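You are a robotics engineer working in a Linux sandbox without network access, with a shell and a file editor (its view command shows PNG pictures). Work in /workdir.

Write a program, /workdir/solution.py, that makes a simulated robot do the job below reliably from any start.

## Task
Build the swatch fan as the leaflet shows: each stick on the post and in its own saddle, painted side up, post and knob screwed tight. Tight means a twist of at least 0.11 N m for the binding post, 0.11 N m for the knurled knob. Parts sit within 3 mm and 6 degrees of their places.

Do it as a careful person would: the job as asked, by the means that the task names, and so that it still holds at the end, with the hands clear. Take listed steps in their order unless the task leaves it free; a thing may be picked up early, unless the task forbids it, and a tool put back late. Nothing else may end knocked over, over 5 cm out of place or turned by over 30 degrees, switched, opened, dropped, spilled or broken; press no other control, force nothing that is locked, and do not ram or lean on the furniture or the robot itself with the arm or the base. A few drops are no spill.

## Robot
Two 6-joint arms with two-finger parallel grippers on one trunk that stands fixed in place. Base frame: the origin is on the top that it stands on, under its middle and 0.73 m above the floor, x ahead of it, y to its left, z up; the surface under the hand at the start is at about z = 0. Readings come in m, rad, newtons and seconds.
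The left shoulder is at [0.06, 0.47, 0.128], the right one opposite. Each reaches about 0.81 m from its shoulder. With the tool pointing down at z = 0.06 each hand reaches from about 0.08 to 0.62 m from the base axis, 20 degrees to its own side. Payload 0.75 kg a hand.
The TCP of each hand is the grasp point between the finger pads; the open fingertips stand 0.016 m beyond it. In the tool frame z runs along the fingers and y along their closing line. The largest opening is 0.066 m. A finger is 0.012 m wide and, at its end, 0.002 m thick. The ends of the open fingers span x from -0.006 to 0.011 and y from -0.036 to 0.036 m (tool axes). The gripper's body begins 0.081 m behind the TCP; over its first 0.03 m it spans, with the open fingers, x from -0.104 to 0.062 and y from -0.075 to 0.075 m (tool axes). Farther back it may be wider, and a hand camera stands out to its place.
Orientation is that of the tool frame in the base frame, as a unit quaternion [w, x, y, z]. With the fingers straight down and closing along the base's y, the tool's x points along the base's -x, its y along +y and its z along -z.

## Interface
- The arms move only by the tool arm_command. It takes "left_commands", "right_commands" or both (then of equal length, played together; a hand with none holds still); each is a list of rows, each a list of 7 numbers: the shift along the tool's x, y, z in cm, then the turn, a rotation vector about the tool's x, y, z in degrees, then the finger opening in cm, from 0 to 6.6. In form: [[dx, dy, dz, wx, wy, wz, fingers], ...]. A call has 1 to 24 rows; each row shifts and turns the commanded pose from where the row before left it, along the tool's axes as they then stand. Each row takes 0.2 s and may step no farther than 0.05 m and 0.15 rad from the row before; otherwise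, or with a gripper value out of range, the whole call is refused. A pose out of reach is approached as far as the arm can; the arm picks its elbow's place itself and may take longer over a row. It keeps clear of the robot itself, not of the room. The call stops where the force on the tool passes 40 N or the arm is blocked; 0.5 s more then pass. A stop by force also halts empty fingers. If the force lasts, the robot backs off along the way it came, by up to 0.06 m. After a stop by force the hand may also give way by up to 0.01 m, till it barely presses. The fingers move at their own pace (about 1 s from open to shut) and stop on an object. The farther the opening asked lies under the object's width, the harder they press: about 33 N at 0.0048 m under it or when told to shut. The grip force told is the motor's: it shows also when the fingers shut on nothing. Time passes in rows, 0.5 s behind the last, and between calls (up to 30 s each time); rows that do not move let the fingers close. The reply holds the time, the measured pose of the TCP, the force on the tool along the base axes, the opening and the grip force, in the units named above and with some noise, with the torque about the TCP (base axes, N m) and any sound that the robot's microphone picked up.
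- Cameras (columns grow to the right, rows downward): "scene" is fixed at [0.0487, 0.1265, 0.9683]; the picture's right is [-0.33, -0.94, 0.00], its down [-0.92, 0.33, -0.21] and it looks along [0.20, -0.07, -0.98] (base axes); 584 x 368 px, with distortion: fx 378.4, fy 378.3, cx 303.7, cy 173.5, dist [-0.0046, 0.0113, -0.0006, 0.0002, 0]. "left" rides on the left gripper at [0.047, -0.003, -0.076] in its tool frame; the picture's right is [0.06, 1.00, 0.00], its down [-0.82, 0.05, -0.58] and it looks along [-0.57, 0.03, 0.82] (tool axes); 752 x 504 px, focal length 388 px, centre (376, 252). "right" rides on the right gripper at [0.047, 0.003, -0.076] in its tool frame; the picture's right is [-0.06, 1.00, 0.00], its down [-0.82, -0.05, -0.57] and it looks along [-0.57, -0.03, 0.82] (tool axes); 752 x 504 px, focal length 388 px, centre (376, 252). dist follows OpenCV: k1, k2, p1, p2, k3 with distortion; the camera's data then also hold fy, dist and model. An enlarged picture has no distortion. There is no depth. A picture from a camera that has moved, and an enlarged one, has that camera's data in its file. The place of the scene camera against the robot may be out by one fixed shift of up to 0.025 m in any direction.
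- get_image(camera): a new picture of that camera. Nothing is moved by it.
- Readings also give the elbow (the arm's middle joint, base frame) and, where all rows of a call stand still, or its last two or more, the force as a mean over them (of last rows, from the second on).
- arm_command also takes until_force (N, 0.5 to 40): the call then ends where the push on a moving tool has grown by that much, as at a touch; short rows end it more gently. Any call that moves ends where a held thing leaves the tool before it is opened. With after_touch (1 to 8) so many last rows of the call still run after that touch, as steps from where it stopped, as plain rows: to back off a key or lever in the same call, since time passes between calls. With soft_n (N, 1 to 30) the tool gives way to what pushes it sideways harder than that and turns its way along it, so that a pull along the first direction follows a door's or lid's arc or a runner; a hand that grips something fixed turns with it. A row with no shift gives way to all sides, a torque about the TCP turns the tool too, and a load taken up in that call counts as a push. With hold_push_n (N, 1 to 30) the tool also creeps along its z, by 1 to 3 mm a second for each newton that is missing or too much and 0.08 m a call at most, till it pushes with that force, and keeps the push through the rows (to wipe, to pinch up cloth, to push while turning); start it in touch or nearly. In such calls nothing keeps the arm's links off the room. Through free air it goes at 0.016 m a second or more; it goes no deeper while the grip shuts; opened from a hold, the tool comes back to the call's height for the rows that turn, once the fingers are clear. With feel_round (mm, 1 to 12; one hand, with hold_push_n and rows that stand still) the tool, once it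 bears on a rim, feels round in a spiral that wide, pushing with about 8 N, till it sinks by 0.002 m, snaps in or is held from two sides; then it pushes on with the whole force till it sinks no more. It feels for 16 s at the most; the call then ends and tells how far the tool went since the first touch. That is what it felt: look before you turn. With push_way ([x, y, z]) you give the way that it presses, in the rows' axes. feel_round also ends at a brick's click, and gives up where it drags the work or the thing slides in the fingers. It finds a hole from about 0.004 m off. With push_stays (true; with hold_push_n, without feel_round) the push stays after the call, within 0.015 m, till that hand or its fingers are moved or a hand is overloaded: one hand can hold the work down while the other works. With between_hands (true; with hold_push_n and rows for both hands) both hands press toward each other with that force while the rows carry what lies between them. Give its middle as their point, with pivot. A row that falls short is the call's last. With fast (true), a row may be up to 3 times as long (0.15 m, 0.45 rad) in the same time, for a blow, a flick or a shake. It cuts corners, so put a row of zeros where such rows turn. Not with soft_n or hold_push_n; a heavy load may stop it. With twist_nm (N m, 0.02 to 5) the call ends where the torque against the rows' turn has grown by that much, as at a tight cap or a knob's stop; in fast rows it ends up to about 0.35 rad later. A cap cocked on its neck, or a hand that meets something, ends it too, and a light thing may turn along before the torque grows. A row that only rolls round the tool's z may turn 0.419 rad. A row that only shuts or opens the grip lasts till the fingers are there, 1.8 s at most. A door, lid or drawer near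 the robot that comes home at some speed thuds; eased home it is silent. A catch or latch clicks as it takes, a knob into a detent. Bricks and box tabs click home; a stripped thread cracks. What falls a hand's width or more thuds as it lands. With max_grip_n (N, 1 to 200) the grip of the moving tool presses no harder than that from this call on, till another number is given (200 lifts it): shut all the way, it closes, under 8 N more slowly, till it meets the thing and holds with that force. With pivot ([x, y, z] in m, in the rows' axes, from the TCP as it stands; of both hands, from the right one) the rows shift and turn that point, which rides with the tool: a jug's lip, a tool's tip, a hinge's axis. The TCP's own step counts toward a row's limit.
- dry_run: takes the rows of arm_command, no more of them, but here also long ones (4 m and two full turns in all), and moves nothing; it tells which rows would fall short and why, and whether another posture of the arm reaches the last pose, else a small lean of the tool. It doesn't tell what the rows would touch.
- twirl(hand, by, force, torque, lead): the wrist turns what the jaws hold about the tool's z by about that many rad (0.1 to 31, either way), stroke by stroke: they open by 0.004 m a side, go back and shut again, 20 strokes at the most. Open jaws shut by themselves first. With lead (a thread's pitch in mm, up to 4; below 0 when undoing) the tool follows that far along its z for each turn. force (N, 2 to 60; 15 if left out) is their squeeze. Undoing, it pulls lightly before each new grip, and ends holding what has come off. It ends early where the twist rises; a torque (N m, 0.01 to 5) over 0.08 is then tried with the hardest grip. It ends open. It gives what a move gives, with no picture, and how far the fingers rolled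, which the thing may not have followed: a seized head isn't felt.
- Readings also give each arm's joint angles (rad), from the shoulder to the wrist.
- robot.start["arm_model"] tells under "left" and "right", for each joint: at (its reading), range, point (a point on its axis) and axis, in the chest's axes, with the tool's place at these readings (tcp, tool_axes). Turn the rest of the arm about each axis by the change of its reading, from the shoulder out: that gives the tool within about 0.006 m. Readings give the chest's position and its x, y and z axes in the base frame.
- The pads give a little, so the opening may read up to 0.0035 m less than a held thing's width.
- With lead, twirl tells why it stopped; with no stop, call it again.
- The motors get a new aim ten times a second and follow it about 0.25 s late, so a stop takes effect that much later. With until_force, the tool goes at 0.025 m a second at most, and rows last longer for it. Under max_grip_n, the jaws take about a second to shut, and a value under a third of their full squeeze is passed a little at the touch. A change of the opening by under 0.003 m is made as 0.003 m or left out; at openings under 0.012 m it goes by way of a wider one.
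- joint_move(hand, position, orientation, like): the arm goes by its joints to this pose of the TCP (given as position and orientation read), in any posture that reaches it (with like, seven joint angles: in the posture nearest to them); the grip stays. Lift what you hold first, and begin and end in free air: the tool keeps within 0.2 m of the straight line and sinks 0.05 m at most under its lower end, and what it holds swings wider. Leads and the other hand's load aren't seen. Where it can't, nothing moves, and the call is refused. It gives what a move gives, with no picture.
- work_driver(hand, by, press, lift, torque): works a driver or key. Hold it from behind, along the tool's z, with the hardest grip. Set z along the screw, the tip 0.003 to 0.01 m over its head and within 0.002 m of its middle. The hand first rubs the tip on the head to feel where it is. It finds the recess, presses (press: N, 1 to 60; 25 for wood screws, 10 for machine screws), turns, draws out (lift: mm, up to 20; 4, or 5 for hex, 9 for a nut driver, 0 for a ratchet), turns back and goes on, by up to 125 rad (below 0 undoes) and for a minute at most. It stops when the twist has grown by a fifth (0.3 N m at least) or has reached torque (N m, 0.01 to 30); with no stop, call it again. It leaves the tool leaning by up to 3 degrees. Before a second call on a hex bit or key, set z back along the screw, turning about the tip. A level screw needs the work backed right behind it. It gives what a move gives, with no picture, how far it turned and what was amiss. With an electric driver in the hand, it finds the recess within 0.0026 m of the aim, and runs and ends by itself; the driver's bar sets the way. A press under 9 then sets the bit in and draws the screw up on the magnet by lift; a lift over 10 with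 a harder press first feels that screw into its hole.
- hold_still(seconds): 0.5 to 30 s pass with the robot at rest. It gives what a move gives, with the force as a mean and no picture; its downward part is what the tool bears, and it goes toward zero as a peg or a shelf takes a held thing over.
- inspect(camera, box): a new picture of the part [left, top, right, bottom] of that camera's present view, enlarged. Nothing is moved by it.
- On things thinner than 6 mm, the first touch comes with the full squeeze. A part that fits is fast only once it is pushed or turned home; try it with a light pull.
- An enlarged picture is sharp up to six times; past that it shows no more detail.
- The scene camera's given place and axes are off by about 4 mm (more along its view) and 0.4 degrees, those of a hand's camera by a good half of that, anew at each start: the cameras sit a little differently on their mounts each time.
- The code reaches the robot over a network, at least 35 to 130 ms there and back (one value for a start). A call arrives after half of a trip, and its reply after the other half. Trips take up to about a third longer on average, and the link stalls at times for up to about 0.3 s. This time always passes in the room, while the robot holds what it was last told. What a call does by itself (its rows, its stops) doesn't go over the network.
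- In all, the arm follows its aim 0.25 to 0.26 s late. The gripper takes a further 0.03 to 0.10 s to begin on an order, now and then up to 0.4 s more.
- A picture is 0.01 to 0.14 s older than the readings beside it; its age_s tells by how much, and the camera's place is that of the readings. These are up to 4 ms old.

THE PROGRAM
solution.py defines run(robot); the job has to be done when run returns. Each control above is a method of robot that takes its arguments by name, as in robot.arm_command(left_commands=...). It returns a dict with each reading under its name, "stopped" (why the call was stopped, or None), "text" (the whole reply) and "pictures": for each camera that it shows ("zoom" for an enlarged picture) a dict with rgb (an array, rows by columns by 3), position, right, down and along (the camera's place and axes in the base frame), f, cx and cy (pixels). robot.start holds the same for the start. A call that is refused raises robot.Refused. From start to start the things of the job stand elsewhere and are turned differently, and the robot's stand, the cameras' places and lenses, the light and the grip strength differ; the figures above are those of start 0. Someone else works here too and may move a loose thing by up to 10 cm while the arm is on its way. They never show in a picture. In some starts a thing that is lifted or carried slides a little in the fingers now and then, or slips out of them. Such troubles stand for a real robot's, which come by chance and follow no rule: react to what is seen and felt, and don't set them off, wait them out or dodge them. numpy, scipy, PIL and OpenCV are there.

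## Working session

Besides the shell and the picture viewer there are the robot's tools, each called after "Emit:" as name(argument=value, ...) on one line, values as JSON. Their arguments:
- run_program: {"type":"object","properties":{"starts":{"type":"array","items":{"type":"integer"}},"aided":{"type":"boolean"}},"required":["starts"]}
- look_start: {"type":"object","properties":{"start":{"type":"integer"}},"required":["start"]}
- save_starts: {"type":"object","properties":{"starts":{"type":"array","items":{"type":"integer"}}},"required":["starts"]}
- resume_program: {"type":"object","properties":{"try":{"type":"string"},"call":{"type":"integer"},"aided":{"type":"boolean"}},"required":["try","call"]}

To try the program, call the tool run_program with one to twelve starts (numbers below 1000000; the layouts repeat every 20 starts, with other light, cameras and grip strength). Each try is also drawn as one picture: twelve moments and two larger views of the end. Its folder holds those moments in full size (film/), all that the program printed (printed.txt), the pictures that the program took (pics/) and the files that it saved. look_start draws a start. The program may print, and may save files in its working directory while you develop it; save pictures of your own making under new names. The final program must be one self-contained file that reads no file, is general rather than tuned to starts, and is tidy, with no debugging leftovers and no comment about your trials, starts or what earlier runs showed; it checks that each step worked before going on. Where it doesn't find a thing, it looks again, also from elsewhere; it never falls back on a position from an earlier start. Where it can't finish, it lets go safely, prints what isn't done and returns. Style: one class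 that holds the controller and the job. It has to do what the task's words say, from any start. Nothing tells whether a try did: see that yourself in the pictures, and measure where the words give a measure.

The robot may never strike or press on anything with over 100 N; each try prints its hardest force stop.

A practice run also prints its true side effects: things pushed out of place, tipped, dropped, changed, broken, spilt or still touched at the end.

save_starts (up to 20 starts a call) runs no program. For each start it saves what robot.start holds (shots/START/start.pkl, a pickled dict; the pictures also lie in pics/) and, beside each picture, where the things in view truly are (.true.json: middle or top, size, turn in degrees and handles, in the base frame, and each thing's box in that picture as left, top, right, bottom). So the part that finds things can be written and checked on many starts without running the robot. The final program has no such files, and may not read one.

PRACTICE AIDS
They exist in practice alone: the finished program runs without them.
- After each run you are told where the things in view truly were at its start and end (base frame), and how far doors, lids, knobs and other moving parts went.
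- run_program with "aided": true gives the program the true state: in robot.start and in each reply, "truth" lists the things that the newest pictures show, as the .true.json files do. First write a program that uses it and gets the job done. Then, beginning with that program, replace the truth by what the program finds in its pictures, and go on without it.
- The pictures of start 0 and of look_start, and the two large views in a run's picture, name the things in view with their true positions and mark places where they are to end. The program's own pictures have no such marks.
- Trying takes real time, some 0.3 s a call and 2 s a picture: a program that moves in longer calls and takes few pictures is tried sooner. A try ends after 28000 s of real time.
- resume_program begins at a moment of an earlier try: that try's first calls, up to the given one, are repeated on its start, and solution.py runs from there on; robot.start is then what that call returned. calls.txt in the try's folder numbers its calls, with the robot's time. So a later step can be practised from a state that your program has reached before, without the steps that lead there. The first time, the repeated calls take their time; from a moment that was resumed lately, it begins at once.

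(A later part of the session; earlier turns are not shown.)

```bash
cd /workdir/dev; cat p1_geom.py p1b_shapes.py
```

```text
from contextlib import suppress
from itertools import combinations, product
from types import SimpleNamespace

import cv2
import numpy as np
from scipy.optimize import least_squares, linear_sum_assignment
from scipy.spatial import ConvexHull, cKDTree
from scipy.spatial.transform import Rotation

MM = 1e-3
DEG = np.pi / 180
OPEN = 66 * MM
JAW_ROOM = 14 * MM              # the fingers open this much wider than a part
STRAIGHTEST_ELBOW = 33 * DEG
STRAIGHTEST_WRIST = 12 * DEG
CLEAR_HEIGHT = 0.125            # the tool crosses the table no lower than this
HOVER = 50 * MM                 # a part is looked at from this far above its grip
GOOD_PLAN = 20                  # a plan of less merit is weighed against moving the part first
STROKE_END = 2.6                # the wrist's angle at either end of a screwing stroke
LEAD = 1.1 * MM                 # the threads' advance in one turn
TIGHT = 0.18                    # the twist in N m at which screwing ends,
JUST_TIGHT = 0.135              # and the one that will do if the fingers slip before that
LIGHT_GRIP = 4                  # with this grip in N a stick can swing between the fingers
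ATTEMPTS = 6                    # a step is given up after so many setbacks

Setback = RuntimeError          # a step did not work; the robot has to let go, look round and try again


# ------------------------------------------------------------------ poses (4 x 4 matrices)

def pose(place=(0, 0, 0), turn=(0, 0, 0)):
    """The pose with this place and this rotation vector."""
    T = np.eye(4)
    T[:3, :3] = cv2.Rodrigues(np.array(turn, float))[0]
    T[:3, 3] = place
    return T


def at(x=0.0, y=0.0, z=0.0, yaw=0.0):
    return pose((x, y, z), (0, 0, yaw))


def pitched(angle):
    return pose(turn=(0, angle, 0))


def from_axes(place, axes):
    T = pose(place)
    T[:3, :3] = Rotation.from_matrix(np.array(axes, float).T).as_matrix()
    return T


def inverse(T):
    out = np.eye(4)
    out[:3, :3] = T[:3, :3].T
    out[:3, 3] = -T[:3, 3] @ T[:3, :3]
    return out


def apply(T, points):
    return np.asarray(points) @ T[:3, :3].T + T[:3, 3]


def nudged(T, step):
    """T shifted and turned along its own axes."""
    return T @ pose(step[:3], step[3:])


def local_step(A, B):
    """The shift and turn along A's axes that lead from A to B."""
    D = inverse(A) @ B
    sine = np.array([D[2, 1] - D[1, 2], D[0, 2] - D[2, 0], D[1, 0] - D[0, 1]]) / 2
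    angle = np.arctan2(norm(sine), (np.trace(D) - 2) / 2)
    return np.r_[D[:3, 3], sine * angle / max(norm(sine), 1e-12)]


def base_step(A, B):
    """The shift and turn along the base's axes that lead from A to B."""
    return (local_step(A, B).reshape(2, 3) @ A[:3, :3].T).ravel()


def yaw_of(T):
    return np.arctan2(T[1, 0], T[0, 0])


def wrapped(angle):
    return (angle + np.pi) % (2 * np.pi) - np.pi


def norm(v):
    return np.linalg.norm(v, axis=-1)


def cross(a, b):
    return a[..., [1, 2, 0]] * b[..., [2, 0, 1]] - a[..., [2, 0, 1]] * b[..., [1, 2, 0]]


FINGERS_DOWN = pitched(np.pi)


def hand_pose(place, yaw, lean=0.0):
    """Fingers down, the camera looking towards yaw; with lean the fingers point that way too."""
    return at(*place, yaw) @ pitched(-lean) @ FINGERS_DOWN


# ------------------------------------------------------------------ shapes (lists of convex solids)

def solid(corners):
    """The convex hull of these corners (mm), with its faces and the two faces at each edge."""
    corners = np.array(corners, float) * MM
    hull = ConvexHull(corners)
    planes = hull.equations
    edges = np.array([[*np.delete(triangle, k), face, other]
                      for face, (triangle, others) in enumerate(zip(hull.simplices, hull.neighbors))
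                      for k, other in enumerate(others)
                      if other > face and planes[face, :3] @ planes[other, :3] < 0.9999])
    sides = planes[edges[:, 2:]]
    distinct = np.unique(np.round(planes, 5) + 0.0, axis=0, return_index=True)[1]
    return SimpleNamespace(ends=corners[edges[:, :2]], sides=sides, planes=planes[distinct],
                           sharp=(sides[:, 0, :3] * sides[:, 1, :3]).sum(1) < 0.9, frame=np.eye(4))


def placed(shape, T):
    return [SimpleNamespace(**{**vars(part), "frame": T @ part.frame}) for part in shape]


def prism(outline, low, high):
    return solid([(x, y, z) for z in (low, high) for x, y in outline])


def circle(radius, count=24):
    angles = np.arange(count) * 2 * np.pi / count
    return radius * np.c_[np.cos(angles), np.sin(angles)]


def turned(*profile):
    """A round solid from its (radius, height) pairs."""
    return solid([(x, y, z) for radius, z in profile for x, y in circle(radius)])


PLATE_TOP, STUD_TOP, POST_LEDGE, POST_TOP, REST_TOP = MM * np.array([12, 20, 71, 80, 15])
LEAFLET_TOP, LEAFLET_LEAN = 0.265, 0.53             # a leaflet leans back by this share of its height
SADDLES = [at(z=(24 + 3.1 * k) * MM, yaw=(77 - 14 * k) * DEG) for k in range(12)]


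def stand_shape():
    """A half-round plate with the stud at the origin and twelve forked saddles round its rim."""
    rim = [(x, y) for x, y in circle(87.8, 72) if x > -1]
    shape = [prism(rim + [(-27.8, 87.8), (-27.8, -87.8)], 0, 12), turned((3, 12), (3, 18.5), (2, 20))]
    for saddle in SADDLES:
        parts = [prism([(r, t) for r in (74.6, 82.5) for t in (-8.85, 8.85)], 12 - saddle[2, 3] / MM, 0)]
        cheek = (6.2, 0), (6.2, 3.2), (8.5, 6.1), (8.85, 6.1), (8.85, 0)
        parts += [solid([(r, side * t, z) for r in (74.6, 82.5) for t, z in cheek]) for side in (-1, 1)]
        shape += placed(parts, saddle)
    return shape


def stick_shape():
    """The ring's hole is at the origin, the underside at z = 0 and the nail along x."""
    oval = np.sign(circle(1)) * abs(circle(1)) ** np.where(circle(1)[:, :1] > 0, 0.73, 0.54) * (19, 8.6)
    layers = (109, 1, 1.6), (109, 0.94, 3.7), (104, 0.5, 5.2)
    nail = solid([(middle + x * size, y * size, z) for middle, size, z in layers for x, y in oval])
    nail.sharp[:] = False
    seam = prism([(x, y) for x in (4.6, 9.5) for y in (-5.4, 5.4)], 2, 3.3)
    seam.ends, seam.sides, seam.sharp = seam.ends[:0], seam.sides[:0], seam.sharp[:0]
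    return [turned((8.1, 0), (8.1, 3)), turned((3.74, 3), (3.74, 3.02)), seam, nail,
            prism([(x, y) for x in (6, 91.5) for y in (-5.66, 5.66)], 0, 3)]


STAND, STICK = stand_shape(), stick_shape()
POST = [turned((11.5, 0), (12.5, 1), (12.5, 11), (11.5, 12)), turned((3, 12), (3, 61)),
        turned((2.9, 61), (2.9, 66.7), (1.8, 68))]
COLLAR = [turned((11.1, 0), (11.1, 9)), turned((3.7, 9), (3.7, 9.02))]
KNOB = [turned((12.15, 0), (13.15, 1), (13.15, 13), (12.15, 14)), turned((3.2, -0.02), (3.2, 0))]
LYING = at(z=14.2 * MM) @ pitched(99.8 * DEG)       # the post on its side, its tip towards x
LYING_POST = placed(POST, LYING)
WHEELS = {name: placed(shape, at(z=radius * MM) @ pitched(np.pi / 2) @ at(z=-middle * MM))   # on the rim, top towards x
          for name, shape, radius, middle in (("collar", COLLAR, 11.1, 4.5), ("knob", KNOB, 13.15, 7))}
FINGERTIP = pose((2.5 * MM, 0, 15.6 * MM))

# A finger's visible edges and its whole outline, in the tool frame, with the jaws shut.
FINGER_EDGES = MM * np.array([[(14.39, 12.12, -10.48), (9.36, 0.14, 15.44)],
                              [(5.8, -0.05, 15.7), (-1.5, -0.17, 15.41)],
                              [(-1.38, -0.05, 14.39), (-15.55, 3.89, -24.93)]])
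FINGER_OUTLINE = MM * np.array([(18, 60, -30), (17.4, 18, -23.6), (8.5, 0.3, 15.7), (-2.4, -0.2, 15.4),
                                (-20.9, 5.5, -41.2), (-20, 60, -40)])
TRUNK_OUTLINE = MM * np.vstack([np.linspace((0, 40, 10), (0, 22, 260)), np.linspace((0, -22, 260), (0, -40, 10))])


def lowest_corner(T):
    """How high the lowest corner of the fingertips is, with the tool at T."""
    return apply(T, MM * np.array([(-1.5, 0, 15.5), (8.5, 0, 15.6)]))[:, 2].min()


def both_fingers(points, opening):
    return [(points + [0, opening / 2, 0]) * [1, side, 1] for side in (-1, 1)]

# The nails in the leaflet's order, lowest first: how light, how red and how blue each is beside its stick.
NAILS = {"red": (-0.54, 0.7, 0.01), "orange": (-0.26, 0.43, -0.31), "yellow": (-0.28, 0.07, -0.69),
         "green": (-0.34, -0.5, -0.32), "teal": (-0.41, -0.66, 0.06), "blue": (-0.32, -0.2, 0.51),
         "purple": (-0.39, 0.31, 0.59), "pink": (-0.1, 0.39, 0.27), "brown": (-0.58, 0.4, -0.19),
         "grey": (-0.13, -0.13, 0.14), "white": (0.0, -0.02, 0.05), "black": (-0.77, -0.04, 0.13)}

# Every part in the order of building: its shape and its place on the stand.
FAN = {"post": (POST, at(z=PLATE_TOP)),
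       **{name: (STICK, SADDLES[k] @ at(z=-0.1 * k * MM) @ pitched(-0.1 * k / 78)) for k, name in enumerate(NAILS)},
       "collar": (COLLAR, at(z=60 * MM)), "knob": (KNOB, at(z=POST_LEDGE))}
SCREWS = "post", "knob"
NAIL_POINTS = MM * np.array([(x, y, 4.5) for x in range(98, 123, 3) for y in range(-4, 5, 2)])


# ------------------------------------------------------------------ grips (poses of the tool in a part's frame)

def pinch(x, lean, height, yaw=0.0):
    """The grip with the fingertips at x and their lowest corner at this height."""
    T = hand_pose((x, 0, 0), yaw, lean) @ inverse(FINGERTIP)
    return at(z=height - lowest_corner(T)) @ T


SCREW_GRIP = pinch(-2 * MM, 0, 2 * MM)


def round_grips(leans):
    return [(abs(lean) / 5, pinch(0, lean * DEG, 1.5 * MM)) for lean in leans]


def on_rest(T):
    """Whether a stick's ring juts out over its rest, level or tipped up."""
    return abs(T[2, 3] - REST_TOP) < 5 * MM or T[2, 3] > REST_TOP and T[2, 0] < -5 * DEG


def stick_grips(resting, places=(0,)):
    """Grips across a stick, so many mm from its hole.

    On its rest the fingertips can go below it; on the table a leaning hand takes it near its lowest corner."""
    grips = []
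    for x, yaw, lean in product(places, (0, np.pi), (0, 12, -12, 24, -24)):
        if resting:
            drawback, grip = abs(lean) / 5, pinch(x * MM, lean * DEG, (-3.5 - abs(lean) / 24) * MM, yaw)
        else:
            drawback, grip = (lean / 6) ** 2, pinch((x + 2 * np.sign(lean) * np.cos(yaw)) * MM, lean * DEG, 0.2 * MM, yaw)
        grips.append((drawback + yaw + x / 15, grip))
    return grips


# The tool's way, in a stick's frame, that swings the stick past upright and then trails its nail over the table.
TURN_OVER = [at(x * MM, 0, z * MM) @ pitched(turn * DEG) @ pinch(3.3 * MM, -35 * DEG, 0.2 * MM, np.pi)
             for x, z, turn in ((0, 0, 0), (0, 90, 30), (5, 135, 70), (18, 135, 105),
                                (18, 127, 105), (62, 113, 105), (96, 90, 92), (124, 58, 78), (138, 25, 65))]
# Poses from which the camera sees all of a stick.
STICK_VIEWS = [(lean / 5, pinch((64 - 30 * np.cos(yaw)) * MM, lean * DEG, HOVER, yaw))
               for yaw in np.arange(4) * np.pi / 2 for lean in (0, 20)]


def width_in(shape, grip):
    """How wide a part of this shape is where the grip holds it."""
    if shape is STICK:
        return MM * (16.2 if (grip @ FINGERTIP)[0, 3] < 10 * MM else 11.3)
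    return MM * (6 if shape is LYING_POST else 22 if shape is COLLAR else 25)


def all_turns(shape, T):
    """The poses that are as good as T for a part of this shape."""
    is_round = shape is POST or shape is COLLAR or shape is KNOB
    return [T @ at(yaw=yaw * DEG) for yaw in range(0, 360, 20)] if is_round else [T]
```

```bash
cd /workdir/dev; cat p2_vis.py p2b_find.py
```

```text
# ------------------------------------------------------------------ fitting shapes to pictures

def make_view(picture, camera, blocked):
    """A picture with its camera's pose; blocked are outlines (base frame) that hide part of it."""
    rgb = picture["rgb"]
    view = SimpleNamespace(rgb=rgb, camera=camera, focal=picture["f"],
                           centre=np.array([picture["cx"], picture["cy"]]) - 0.5,
                           smooth=cv2.GaussianBlur(rgb.astype(np.float32) + 25, (0, 0), 0.7))
    mask = np.zeros(rgb.shape[:2], np.uint8)
    for outline in blocked:
        ahead = outline[apply(inverse(camera), outline)[:, 2] > 10 * MM]
        if len(ahead):
            cv2.fillPoly(mask, [np.round(project(view, ahead)).astype(np.int32)], 1)
    view.free = cv2.dilate(mask, np.ones((9, 9), np.uint8)) == 0
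    view.free[:3] = view.free[-3:] = view.free[:, :3] = view.free[:, -3:] = False
    view.white = np.percentile(view.smooth[view.free][::50], 75, axis=0)
    return view


def project(view, points):
    local = (np.asarray(points) - view.camera[:3, 3]) @ view.camera[:3, :3]
    return local[..., :2] / np.maximum(local[..., 2:], 0.005) * view.focal + view.centre


def in_sight(view, pixels):
    height, width = view.free.shape
    return view.free[np.clip(pixels[..., 1], 0, height - 1).astype(int),
                     np.clip(pixels[..., 0], 0, width - 1).astype(int)]


def lookup(image, pixels):
    grid = pixels.reshape(-1, *pixels.shape[-2:]).astype(np.float32)
    values = cv2.remap(image, grid, None, cv2.INTER_LINEAR, borderMode=cv2.BORDER_REPLICATE)
    return values.reshape(pixels.shape[:-1] + image.shape[2:])


def hidden(points, eye, shape):
    """Which points have a solid of the shape between them and the eye."""
    out = np.zeros(len(points), bool)
    for part in shape:
        planes = part.planes @ inverse(part.frame)
        near = points @ planes[:, :3].T + planes[:, 3] + 0.02 * MM
        far = planes[:, :3] @ eye + planes[:, 3] + 0.02 * MM
        maybe = np.flatnonzero(~((near > 0) & (far > 0)).any(1) & ~out)
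        near = near[maybe]
        crossing = near / (near - far + 1e-12)
        enter = np.where(near > 0, crossing, 0).max(1)
        leave = np.where(far > 0, crossing, 1).min(1)
        out[maybe] = (leave - enter) * norm(points[maybe] - eye) > 0.1 * MM
    return out


def along_lines(ends, spacing):
    """Points spread along these line pieces, and the lines' directions there."""
    span = ends[:, 1] - ends[:, 0]
    length = norm(span)
    marks = np.arange(spacing / 2, length.sum(), spacing)
    piece = np.searchsorted(np.cumsum(length), marks)
    share = 1 - (np.cumsum(length)[piece] - marks) / length[piece]
    return ends[piece, 0] + span[piece] * share[:, None], span[piece] / length[piece, None]


def visible_edges(shape, eye, spacing, screens=()):
    """Points on the shape's outline and creases that can be seen from the eye."""
    ends = []
    for part in shape:
        facing = part.sides @ np.r_[apply(inverse(part.frame), eye), 1] > 0
        ends.append(apply(part.frame, part.ends[(facing[:, 0] != facing[:, 1]) | (part.sharp & facing.any(1))]))
    points, ways = along_lines(np.concatenate(ends), spacing)
    seen = ~hidden(points, eye, [*shape, *screens])
    return points[seen], ways[seen]


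def edges_in_picture(view, T, edges):
    """The edge points that fall in the free part of the picture, their pixels and directions."""
    points, ways = edges
    pixels = project(view, apply(T, points))
    along = project(view, apply(T, points + MM * ways)) - pixels
    distance = norm(apply(T, points) - view.camera[:3, 3])
    keep = in_sight(view, pixels) & (norm(along) > 0.25 * MM * view.focal / distance)
    return points[keep], pixels[keep], along[keep] / norm(along[keep])[:, None]


def contrast_steps(view, pixels, along, reach):
    """Where the picture changes across each edge point, within reach, and how clearly (0 to 1)."""
    across = along @ [[0, 1], [-1, 0]]
    offsets = np.arange(-reach - 1.5, reach + 2, 0.5)
    lines = pixels[:, None] + offsets[:, None] * across[:, None]
    profile = sum(lookup(view.smooth, lines + side * along[:, None]) for side in (-1.5, 0, 1.5))
    slope = norm(profile[:, 2:] - profile[:, :-2])
    before, here, after = slope[:, :-2], slope[:, 1:-1], slope[:, 2:]
    peak = (here > before) & (here >= after)
    fine = np.where(peak, 0.25 * (before - after) / np.minimum(before - 2 * here + after, -1e-9), 0)
    clearness = np.clip((here / norm(profile[:, 2:-2]) - 0.015) / 0.08, 0, 1)
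    return across, offsets[2:-2] + fine, clearness * peak


def fit_edges(view, T, edges, expected, spread, widths):
    """Move T till the edges lie on the picture's, for each width of the search in turn.

    spread says how far the pose may be from the expected one along and about its own axes."""
    stiffness = np.diag(1 / np.square(spread))
    result = SimpleNamespace(T=T, score=0.0, count=0, doubt=np.array(spread, float))
    for width in widths:
        points, pixels, along = edges_in_picture(view, result.T, edges)
        if len(points) < 8:
            return SimpleNamespace(T=T, score=0.0, count=0, doubt=np.array(spread, float))
        across, offsets, clearness = contrast_steps(view, pixels, along, int(2.5 * width + 2))
        slopes = np.stack([((project(view, apply(nudged(result.T, 1e-5 * axis), points)) - pixels) * across).sum(1)
                           for axis in np.eye(6)], 1) / 1e-5
        off, step = local_step(expected, result.T), np.zeros(6)
        shape_error = 0.25 * MM * view.focal / norm(apply(result.T, points.mean(0)) - view.camera[:3, 3])
        variance = 5 * width ** 2 + len(points) / 10 * shape_error ** 2
        for _ in range(6):
            share = clearness * np.exp(-0.5 * ((offsets - (slopes @ step)[:, None]) / width) ** 2)
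            total = share.sum(1)
            trust = total / (total + 0.3)
            weighted = slopes.T * (trust / variance)
            system = weighted @ slopes + stiffness
            step = np.linalg.solve(system, weighted @ ((share * offsets).sum(1) / (total + 1e-9)) - stiffness @ off)
        result = SimpleNamespace(T=nudged(result.T, step), score=trust.mean(), count=len(points),
                                 doubt=np.sqrt(np.diag(np.linalg.inv(system))))
    return result


def edge_field(image, blur, full=0.04):
    """Each pixel's edge direction, as the cosine and sine of twice its angle, times its clearness."""
    image = cv2.GaussianBlur(np.log(image), (0, 0), blur)
    dx, dy = (cv2.Sobel(image, cv2.CV_32F, *order) * (blur / 8) for order in ((1, 0), (0, 1)))
    cosine, sine = (dy * dy - dx * dx).mean(2), (-2 * dx * dy).mean(2)
    size = np.sqrt(np.hypot(cosine, sine)) + 1e-6
    return np.dstack([cosine, sine]) * (np.clip(size / full, 0, 1) / size ** 2)[..., None]


def doubled(along):
    x, y = along[..., 0], along[..., 1]
    return np.stack([x * x - y * y, 2 * x * y], -1) / (x * x + y * y + 1e-12)[..., None]


def slide_into_place(view, T, edges, reach, level):
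    """T shifted by up to reach pixels to where its edges match best; level keeps its height."""
    points, pixels, along = edges_in_picture(view, T, edges)
    if len(points) < 8:
        return T
    stride = max(1, int(np.ceil(reach / 20)))
    field = edge_field(view.smooth, 0.6 * stride + 0.4) * view.free[..., None]
    pad = 20 * stride + 1
    field = np.pad(field, ((pad, pad), (pad, pad), (0, 0)))
    half = int(reach // stride) * stride
    match = sum(np.maximum(field[v - half:v + half + 1:stride, u - half:u + half + 1:stride] @ way, 0)
                for (u, v), way in zip(np.round(pixels).astype(int) + pad, doubled(along)))
    row, column = np.unravel_index(match.argmax(), match.shape)
    middle = apply(T, points.mean(0))
    ray = view.camera[:3, :3] @ np.r_[(project(view, middle) + np.array([column, row]) * stride - half
                                       - view.centre) / view.focal, 1]
    sight = middle - view.camera[:3, 3]
    if level:
        return pose(ray * sight[2] / ray[2] - sight) @ T
    eye = pose(view.camera[:3, 3])
    return eye @ pose(turn=cross(sight / norm(sight), ray / norm(ray))) @ inverse(eye) @ T


def fit_shape(view, shape, expected, spread, off_by=3 * MM, screens=(), level=True):
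    """Find the shape's pose in the picture, up to off_by from where it is expected."""
    per_pixel = norm(expected[:3, 3] - view.camera[:3, 3]) / view.focal

    def edges_at(T, spacing):
        back = inverse(T)
        return visible_edges(shape, apply(back, view.camera[:3, 3]), spacing * per_pixel, placed(screens, back))

    T, edges = expected, edges_at(expected, 6)
    reach = off_by / per_pixel
    if reach > 7:
        T = slide_into_place(view, T, edges, reach, level)
    widths = [w for w in (9, 6, 4, 2.5) if w <= max(2.5, reach / (2 if level else 4))]
    T = fit_edges(view, T, edges, expected, spread, widths[-2:] if level else widths).T
    return fit_edges(view, T, edges_at(T, 4), expected, spread, (1.5, 1.0, 0.7))


def best(candidates):
    return max(candidates, key=lambda candidate: candidate.score)


def fit_held(view, shape, T):
    """Find a part that is expected in the fingers at T, though it may have slid or swung there."""
    def attempt(guess):
        return fit_shape(view, shape, guess, [2 * MM, 0.7 * MM, 2 * MM, 2 * DEG, 4 * DEG, 3 * DEG], 4 * MM, level=False)

    fit = attempt(T)
    if fit.score < 0.5:
        other = best(attempt(T @ at(z=rise * MM, yaw=yaw * DEG) @ pitched(pitch * DEG)) for pitch in (-16, -8, 0, 8, 16)
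                     for yaw in ((-5, 0, 5) if shape is STICK else (0,)) for rise in (0, 4))
        return other if other.score > fit.score + 0.08 else fit
    return fit


def hunt_stand(view, guess):
    """Fit the stand where the camera's own pose is in doubt, trying tilts and turns by one saddle round the guess."""
    def attempt(T):
        return fit_shape(view, STAND, T, [30 * MM] * 3 + [10 * DEG] * 3, 20 * MM, level=False)

    fit = attempt(guess)
    for _ in range(4):
        other = best(attempt(fit.T @ pose(turn=axis * (6, 6, 14) * DEG)) for axis in [*np.eye(3), *-np.eye(3)])
        if other.score < fit.score + 0.01:
            break
        fit = other
    return fit


def table_map(views, height, scale, low=(-0.12, -0.52), high=(0.64, 0.52)):
    """The pictures merged on the level plane at this height, those from straight above counting most.

    The map holds the edges, and how much each spot stands out from what lies round it."""
    x, y = np.meshgrid(*(np.arange(a, b, scale) for a, b in zip(low, high)))
    points = np.dstack([x, y, np.full_like(x, height)])
    layers, total = np.array([0, 0, 1e-4]), 1e-4
    for view in views:
        eye = view.camera[:3, 3]
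        per_metre, pixels = view.focal / (eye[2] - height), project(view, points)
        ground = cv2.medianBlur(view.rgb, 2 * int(25 * MM * per_metre) + 1) + np.float32(25)
        odd = np.clip(abs(np.log(view.smooth / ground)).max(2) / 0.35, 0, 1) ** 1.5
        image = lookup(cv2.GaussianBlur(np.dstack([view.smooth, odd]), (0, 0), 0.4 * scale * per_metre), pixels)
        slant = norm(points[..., :2] - eye[:2]) / (eye[2] - height)
        weight = cv2.erode(in_sight(view, pixels).astype(np.uint8), np.ones((3, 3))) * np.exp(-(slant / 0.6) ** 2)
        layers = layers + np.dstack([edge_field(image[..., :3], 0.8, 0.07), image[..., 3]]) * weight[..., None]
        total = total + weight[..., None]
    *edges, odd = cv2.split((layers / total).astype(np.float32))
    return SimpleNamespace(edges=edges, odd=odd, points=points, scale=scale)


def peaks(plan, score, count):
    """Rows and columns of the highest local peaks of a score over a table map."""
    apart = 2 * int(12 * MM / plan.scale) + 1
    cells = np.argwhere((score == cv2.dilate(score, np.ones((apart, apart)))) & (score > 0.08))
    return sorted(map(tuple, cells), key=lambda cell: -score[cell])[:count]


def scan(plan, shape, yaws, count):
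    """The level poses at which the shape's outline matches a table map best."""
    points, ways = visible_edges(shape, np.array([0, 0, 50.0]), plan.scale / 2)
    flat = abs(ways[:, 2]) < 0.7
    points, ways = points[flat], ways[flat] / norm(ways[flat, :2])[:, None]
    half = int(norm(points[:, :2]).max() / plan.scale) + 2
    top, best_yaw = np.zeros((2, *plan.odd.shape))
    for yaw in yaws:
        cells = np.round(apply(at(yaw=yaw), points)[:, :2] / plan.scale).astype(int) + half
        kernel = np.zeros((2 * half + 1, 2 * half + 1, 2), np.float32)
        np.add.at(kernel, (cells[:, 1], cells[:, 0]), doubled(apply(at(yaw=yaw), ways)) / len(cells))
        score = sum(cv2.filter2D(layer, -1, part, borderType=cv2.BORDER_CONSTANT)
                    for layer, part in zip(plan.edges, cv2.split(kernel)))
        best_yaw[score > top] = yaw
        top = np.maximum(top, score)
    return [at(*plan.points[cell][:2], 0, best_yaw[cell]) for cell in peaks(plan, top, count)]


def spots(plan, count):
    """Small things on a table map: their places, the ways in which something sticks out, the clutter round them."""
    steps = np.arange(-16, 17) * plan.scale
    radius = np.hypot(*np.meshgrid(steps, steps))
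    core, band = radius < 13 * MM, abs(radius - 26 * MM) < 5 * MM
    rays = circle(1, 72)[:, None] * np.arange(16, 56, 2)[:, None] * MM / plan.scale
    for cell in peaks(plan, cv2.filter2D(plan.odd, -1, core / core.sum() - band / band.sum()), count):
        around = lookup(plan.odd, rays + cell[::-1])
        reach = np.sqrt(around).mean(1)
        ways = np.flatnonzero((reach > 0.3) & (reach >= np.max([np.roll(reach, k) for k in range(-2, 3)], 0)))
        yield at(*plan.points[cell][:2]), ways * 5 * DEG, around.mean()


# ------------------------------------------------------------------ recognising the parts

def level(shift, rise, turn):
    """The spread of a pose that is known to be level."""
    return [shift, shift, rise, 0.1 * DEG, 0.1 * DEG, turn]


def fit_loose(view, shape, T, off_by):
    """Find a loose part near T; a stick may lie higher or lower than was thought, or aslant."""
    guesses = [T @ at(yaw=turn * DEG) for turn in ((0, -6, 6, -12, 12) if shape is LYING_POST else (0,))]
    if shape is STICK and off_by > 5 * MM:
        guesses += [at(z=height - T[2, 3]) @ T for height in (0, REST_TOP) if abs(height - T[2, 3]) > 5 * MM]
    fit = best(fit_shape(view, shape, guess, level(5 * MM, 4 * MM, 4 * DEG), off_by) for guess in guesses)
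    if shape is STICK and fit.score < 0.64:
        tilted = best(fit_shape(view, STICK, guess @ at(60 * MM) @ pitched(pitch * DEG) @ at(-60 * MM),
                                [5 * MM] * 3 + [0.7 * DEG + abs(T[2, 1]) / 2, 5 * DEG, 5 * DEG], off_by)
                      for guess in guesses for pitch in (-10, -5, 0, 5, 10))
        flat = fit_shape(view, STICK, at(*tilted.T[:3, 3], yaw_of(tilted.T)), level(5 * MM, 4 * MM, 4 * DEG), off_by)
        for other in flat, tilted:
            fit = other if other.score > fit.score + 0.05 else fit
    return fit


def corners(shape):
    return np.concatenate([apply(part.frame, part.ends.reshape(-1, 3)) for part in shape])


def tints(view, points, white):
    """How light, how red and how blue the picture is at these points, compared with white."""
    red, green, blue = np.moveaxis(np.log(lookup(view.smooth, project(view, points)) / white), -1, 0)
    return np.stack([(red + green + blue) / 3, red - green, blue - green], -1)


def nail_tint(tint):
    """A tint on the scale of the leaflet's list."""
    return np.concatenate([tint[..., :1] / 2, tint[..., 1:] / (0.6 + norm(tint[..., 1:])[..., None])], -1)


def misfits(view, T):
    """For each nail of the leaflet, how unlike it the stick at T is."""
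    shaft = apply(T, MM * np.array([(x, y, 3) for x in range(45, 90, 5) for y in (-2, 2)]))
    nail = tints(view, apply(T, NAIL_POINTS), np.median(lookup(view.smooth, project(view, shaft)), 0))
    nail = nail_tint(np.median(nail[nail[:, 0] <= np.median(nail[:, 0])], 0))
    dull = norm(np.median(tints(view, shaft, view.white), 0).clip(None, (0, 1, 1)))
    return norm(nail - list(NAILS.values())) + max(dull - 0.2, 0)


def face_down(view, T):
    """Whether the stick at T lies painted side down: then its shaft is seen to end 7 mm farther along the nail."""
    x, y = np.meshgrid(np.arange(86, 103, 0.25), np.arange(-3, 4))
    patch = np.log(lookup(view.smooth, project(view, apply(T, MM * np.dstack([x, y, np.full_like(x, 3)])))))
    near, far = (steps.max() for steps in np.split(np.median(norm(patch[:, 6:] - patch[:, :-6]), 0), 2))
    print('  face', round(near, 3), round(far, 3))  #D
    return far > 2.5 * near


def material(view, T):
    """Tells whether a small round part at T is of brass, black or of steel."""
    disc = MM * np.vstack([np.c_[circle(radius), np.full(24, z)] for radius, z in ((5, 10), (8, 10), (12, 3))])
    light, _, blue = tints(view, apply(T, disc), view.white).T
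    return "brass" if np.percentile(blue, 8) < -0.12 else "black" if np.median(light[:48]) < -0.65 else "steel"


def best_views(views, outline):
    """The views that show all of this outline, those from straight above it first."""
    return sorted((view for view in views if in_sight(view, project(view, outline)).mean() > 0.95),
                  key=lambda view: norm(view.camera[:2, 3] - outline.mean(0)[:2]))


def confirm(views, shape, guess, off_by):
    """Fit the shape in the three views that show it best; the score is their mean, less if they are few."""
    views = best_views(views, apply(guess, corners(shape)))
    sight = SimpleNamespace(shape=shape, T=guess, score=0.0, views=[])
    for view in views[:3]:
        if sight.views:
            fit = fit_shape(view, shape, sight.T, level(3 * MM, 2 * MM, 2 * DEG), 4 * MM)
        else:
            fit = fit_shape(view, shape, guess, level(5 * MM, 2 * MM, 6 * DEG), off_by)
            sight.T = fit.T
            if fit.score < 0.4:
                break
        sight.views.append((view, fit.T))
        sight.score += fit.score / (len(views[:3]) + 0.3)
    return sight


def axis_of(T, length=128 * MM):
    return apply(T, [(r, 0, 0) for r in np.linspace(0, length, 17)])


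def columns_round(shape, T):
    """Upright cylinders (x, y, top, radius) that cover a part."""
    if shape is STICK:
        return [(*apply(T, (x * MM, 0, 5 * MM)), (6.5 if 0 < x < 100 else 8.5) * MM) for x in range(0, 121, 8)]
    if shape is LYING_POST:
        return [(*apply(T, (x * MM, 0, z * MM)), r * MM) for x, z, r in ((6, 26, 14), (35, 12, 10), (58, 8, 10))]
    return [(*apply(T, (0, 0, max(corners(shape)[:, 2].max(), 14 * MM))), 13 * MM)]


def gap(points, others):
    """The least distance over the table between two sets of points."""
    return norm(np.atleast_2d(points)[:, None, :2] - np.atleast_2d(others)[:, :2]).min()


def lean_into_place(views, name, guess, chance):
    """The pose near the guess, tilted or not, at which several views at once best show the named stick."""
    views, middle = best_views(views, axis_of(guess)[4:])[:5], np.array([64 * MM, 0, 0])
    points, ways = visible_edges(STICK, np.array([0, 0, 50.0]), 6 * MM)
    points, nail = np.stack([points, points + MM * ways])[:, None] - middle, NAIL_POINTS[::4] - middle
    spread = np.r_[MM * np.array([9, 6, 12]), DEG * np.array([7, 20, 20])]
    tries = np.r_[apply(guess, middle), Rotation.from_matrix(guess[:3, :3]).as_euler("ZYX")][None]
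    for share in 0.66 ** np.arange(8):
        tries = tries[chance.integers(len(tries), size=600)] + chance.normal(size=(600, 6)) * spread * share
        places, axes = tries[:, None, :3], Rotation.from_euler("ZYX", tries[:, 3:]).inv().as_matrix()
        likeness = -0.12 * len(views) * tries[:, 5] ** 2
        for view in views:
            pixels, ahead = project(view, points @ axes + places)
            likeness += np.maximum((lookup(view.edges, pixels) * doubled(ahead - pixels)).sum(2), 0).mean(1)
            unlike = norm(nail_tint(tints(view, nail @ axes + places, view.white)) - NAILS[name])
            likeness += (0.4 + 1.5 * share) * np.exp(-(unlike / 0.4) ** 2).mean(1)
        tries = tries[np.argsort(-likeness)[:16]]
    return pose(tries[0, :3], Rotation.from_euler("ZYX", tries[0, 3:]).as_rotvec()) @ pose(-middle)


def find_fallen_stick(views, name, guesses, known):
    """Search from each guess, and then again and again from the best finds, for a stick that may lean on something."""
    chance, sights = np.random.default_rng(0), []
    for view in views:
        view.edges = edge_field(view.smooth, 1.3) * view.free[..., None]
    for _ in range(3):
        for guess in guesses:
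            sight = confirm(views, STICK, lean_into_place(views, name, guess, chance), 4 * MM)
            if sight.score > 0.3 and apart_from(sight.T, known):
                sight.misfit = np.median([misfits(*seen)[list(NAILS).index(name)] for seen in sight.views])
                sights += [sight] * bool(sight.misfit < 0.3)
        sights.sort(key=lambda sight: sight.misfit / 2 - sight.score)
        guesses = [sight.T for sight in sights[:4]] * 6
    for sight in sights[:4]: print('   lean', name, round(sight.score, 2), apply(sight.T, (0.06, 0, 0.002)) * 1e3, Rotation.from_matrix(sight.T[:3, :3]).as_euler('ZYX', True).round(), round(sight.misfit, 2))  #D
    return sights[:1]


def apart_from(T, others):
    """Whether the stick at T is none of these others."""
    return all(np.median([gap(point, axis_of(other)) for point in axis_of(T)]) > 9 * MM for other in others)


def find_sticks(views, names, known, fallen):
    """The named sticks on their rests, the table or the fan, apart from the known ones; a fallen one may lean."""
    guesses = [T @ at(-60 * MM, 0, height) for height in (REST_TOP, 35 * MM, 0)
               for T in scan(table_map(views, height + 3 * MM, 2 * MM), placed(STICK, at(-60 * MM)),
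                             np.arange(0, 360, 4) * DEG, 45)]
    sights = []
    for sight in sorted((confirm(views, STICK, T, 6 * MM) for T in guesses), key=lambda sight: -sight.score):
        if sight.score > 0.5 and apart_from(sight.T, known + [other.T for other in sights]):
            sight.misfits = np.median([misfits(*seen) for seen in sight.views], 0)
            if sight.misfits.min() < 0.4:
                sights.append(sight)
    wanted = [list(NAILS).index(name) for name in names]
    costs = np.array([sight.misfits[wanted] - sight.score for sight in sights]).reshape(len(sights), len(names))
    found = {names[column]: sights[row] for row, column in zip(*linear_sum_assignment(np.minimum(costs, -0.1)))
             if costs[row, column] < -0.1}
    if fallen in names and (fallen not in found or found[fallen].score < 0.66):
        level_find = [found.pop(fallen)] if fallen in found else []
        finds = level_find + find_fallen_stick(views, fallen, guesses[:90], known + [sight.T for sight in found.values()])
        if finds and best(finds).score > 0.42:
            found[fallen] = best(finds)
    return found


def find_small_parts(plan, views, names, taken, fallen):
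    """The named ones of post, collar and knob, away from the taken points; a fallen one may stand on its rim."""
    found = {}
    for T, ways, clutter in spots(plan, 60):
        if gap(T[:3, 3], taken) < 18 * MM:
            continue
        kinds = [("knob", KNOB, T, "brass", 0.5), ("collar", COLLAR, T, "black", 0.5), ("post", POST, T, "steel", 0.46)]
        kinds += [("post", LYING_POST, T @ at(yaw=way) @ at(-6 * MM), None, 0.39) for way in ways]
        kinds += [(name, WHEELS[name], T @ at(yaw=yaw * DEG), *rest) for name, _, _, *rest in kinds[:2]
                  if name == fallen for yaw in range(0, 360, 20)]
        for name, shape, guess, stuff, least in kinds:
            if name in names:
                sight = confirm(views, shape, guess, 12 * MM)
                sight.score -= 0.3 * clutter
                stuffs = [material(*seen) for seen in sight.views]
                right_stuff = stuff is None or stuff == "brass" in stuffs or stuff in stuffs and "brass" not in stuffs
                if right_stuff and sight.score > (found[name].score if name in found else least):
                    found[name] = sight
    return found


def matched_points(views):
    """The places of the small features that two of the views agree on."""
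    sift, seen, points = cv2.SIFT_create(1200, contrastThreshold=0.025), [], []
    for view in views:
        features, looks = sift.detectAndCompute(view.rgb, view.free.astype(np.uint8))
        if len(features) > 1:
            rays = np.c_[(cv2.KeyPoint_convert(features) - view.centre) / view.focal, np.ones(len(features))]
            seen.append((view.camera[:3, 3], rays @ view.camera[:3, :3].T / norm(rays)[:, None], looks / norm(looks)[:, None]))
    for (eye, rays, looks), (other_eye, other_rays, other_looks) in combinations(seen, 2):
        likeness = looks @ other_looks.T
        match = likeness.argmax(1)
        normals = cross(rays, other_rays[match])
        meet = ((likeness.argmax(0)[match] == np.arange(len(match))) & (likeness.max(1) > 0.93) & (norm(normals) > 0.2)
                & (abs(normals @ (other_eye - eye)) < 3 * MM * norm(normals)))
        depths = (cross(other_eye - eye, other_rays[match]) * normals)[meet].sum(1) / norm(normals[meet]) ** 2
        points.append((eye + rays[meet] * depths[:, None])[depths > 0.1])
    return np.vstack(points)


def find_leaflets(views):
    """Upright cylinders (x, y, top, radius) under the leaflets that lean back along the far side of the table."""
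    points = np.unique(np.round(matched_points(views) / (4 * MM)), axis=0) * 4 * MM
    points, columns = points[(points[:, 0] > 0.35) & (points[:, 2] > 0.02) & (points[:, 2] < LEAFLET_TOP)], []

    def board(yaw):
        x, y, z = apply(at(yaw=-yaw), points).T
        feet = x - LEAFLET_LEAN * z
        alike = (abs(feet[:, None] - feet) < 4 * MM) & (abs(y[:, None] - y) < 0.25)
        most = alike[alike.sum(1).argmax()]
        return SimpleNamespace(score=most.sum(), T=at(yaw=yaw) @ at(feet[most].mean()))

    for _ in range(3):
        T = best(board(yaw * DEG) for yaw in range(-30, 31)).T if len(points) else np.eye(4)
        x, y, z = apply(inverse(T), points).T
        sides = np.sort(y[abs(x - LEAFLET_LEAN * z) < 7 * MM])
        sides = sides[(abs(sides[:, None] - sides) < 15 * MM).sum(1) > 2]
        sides = max(np.split(sides, np.flatnonzero(np.diff(sides) > 0.09) + 1), key=len)
        print('leaflet', len(points), len(sides), len(sides) and apply(T, [(0, sides[0], 0), (0, sides[-1], 0)])[:, :2].ravel() * 1e3, round(yaw_of(T) / DEG))  #D
        if len(sides) > 12:
            columns += [(*apply(T, (LEAFLET_LEAN * top + 7 * MM, side, top)), 10 * MM)
                        for top in np.linspace(0.01, LEAFLET_TOP, 10)
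                        for side in np.arange(sides[0] - 10 * MM, sides[-1] + 20 * MM, 14 * MM)]
            points = points[(y < sides[0] - 0.03) | (y > sides[-1] + 0.03)]
    return columns
```

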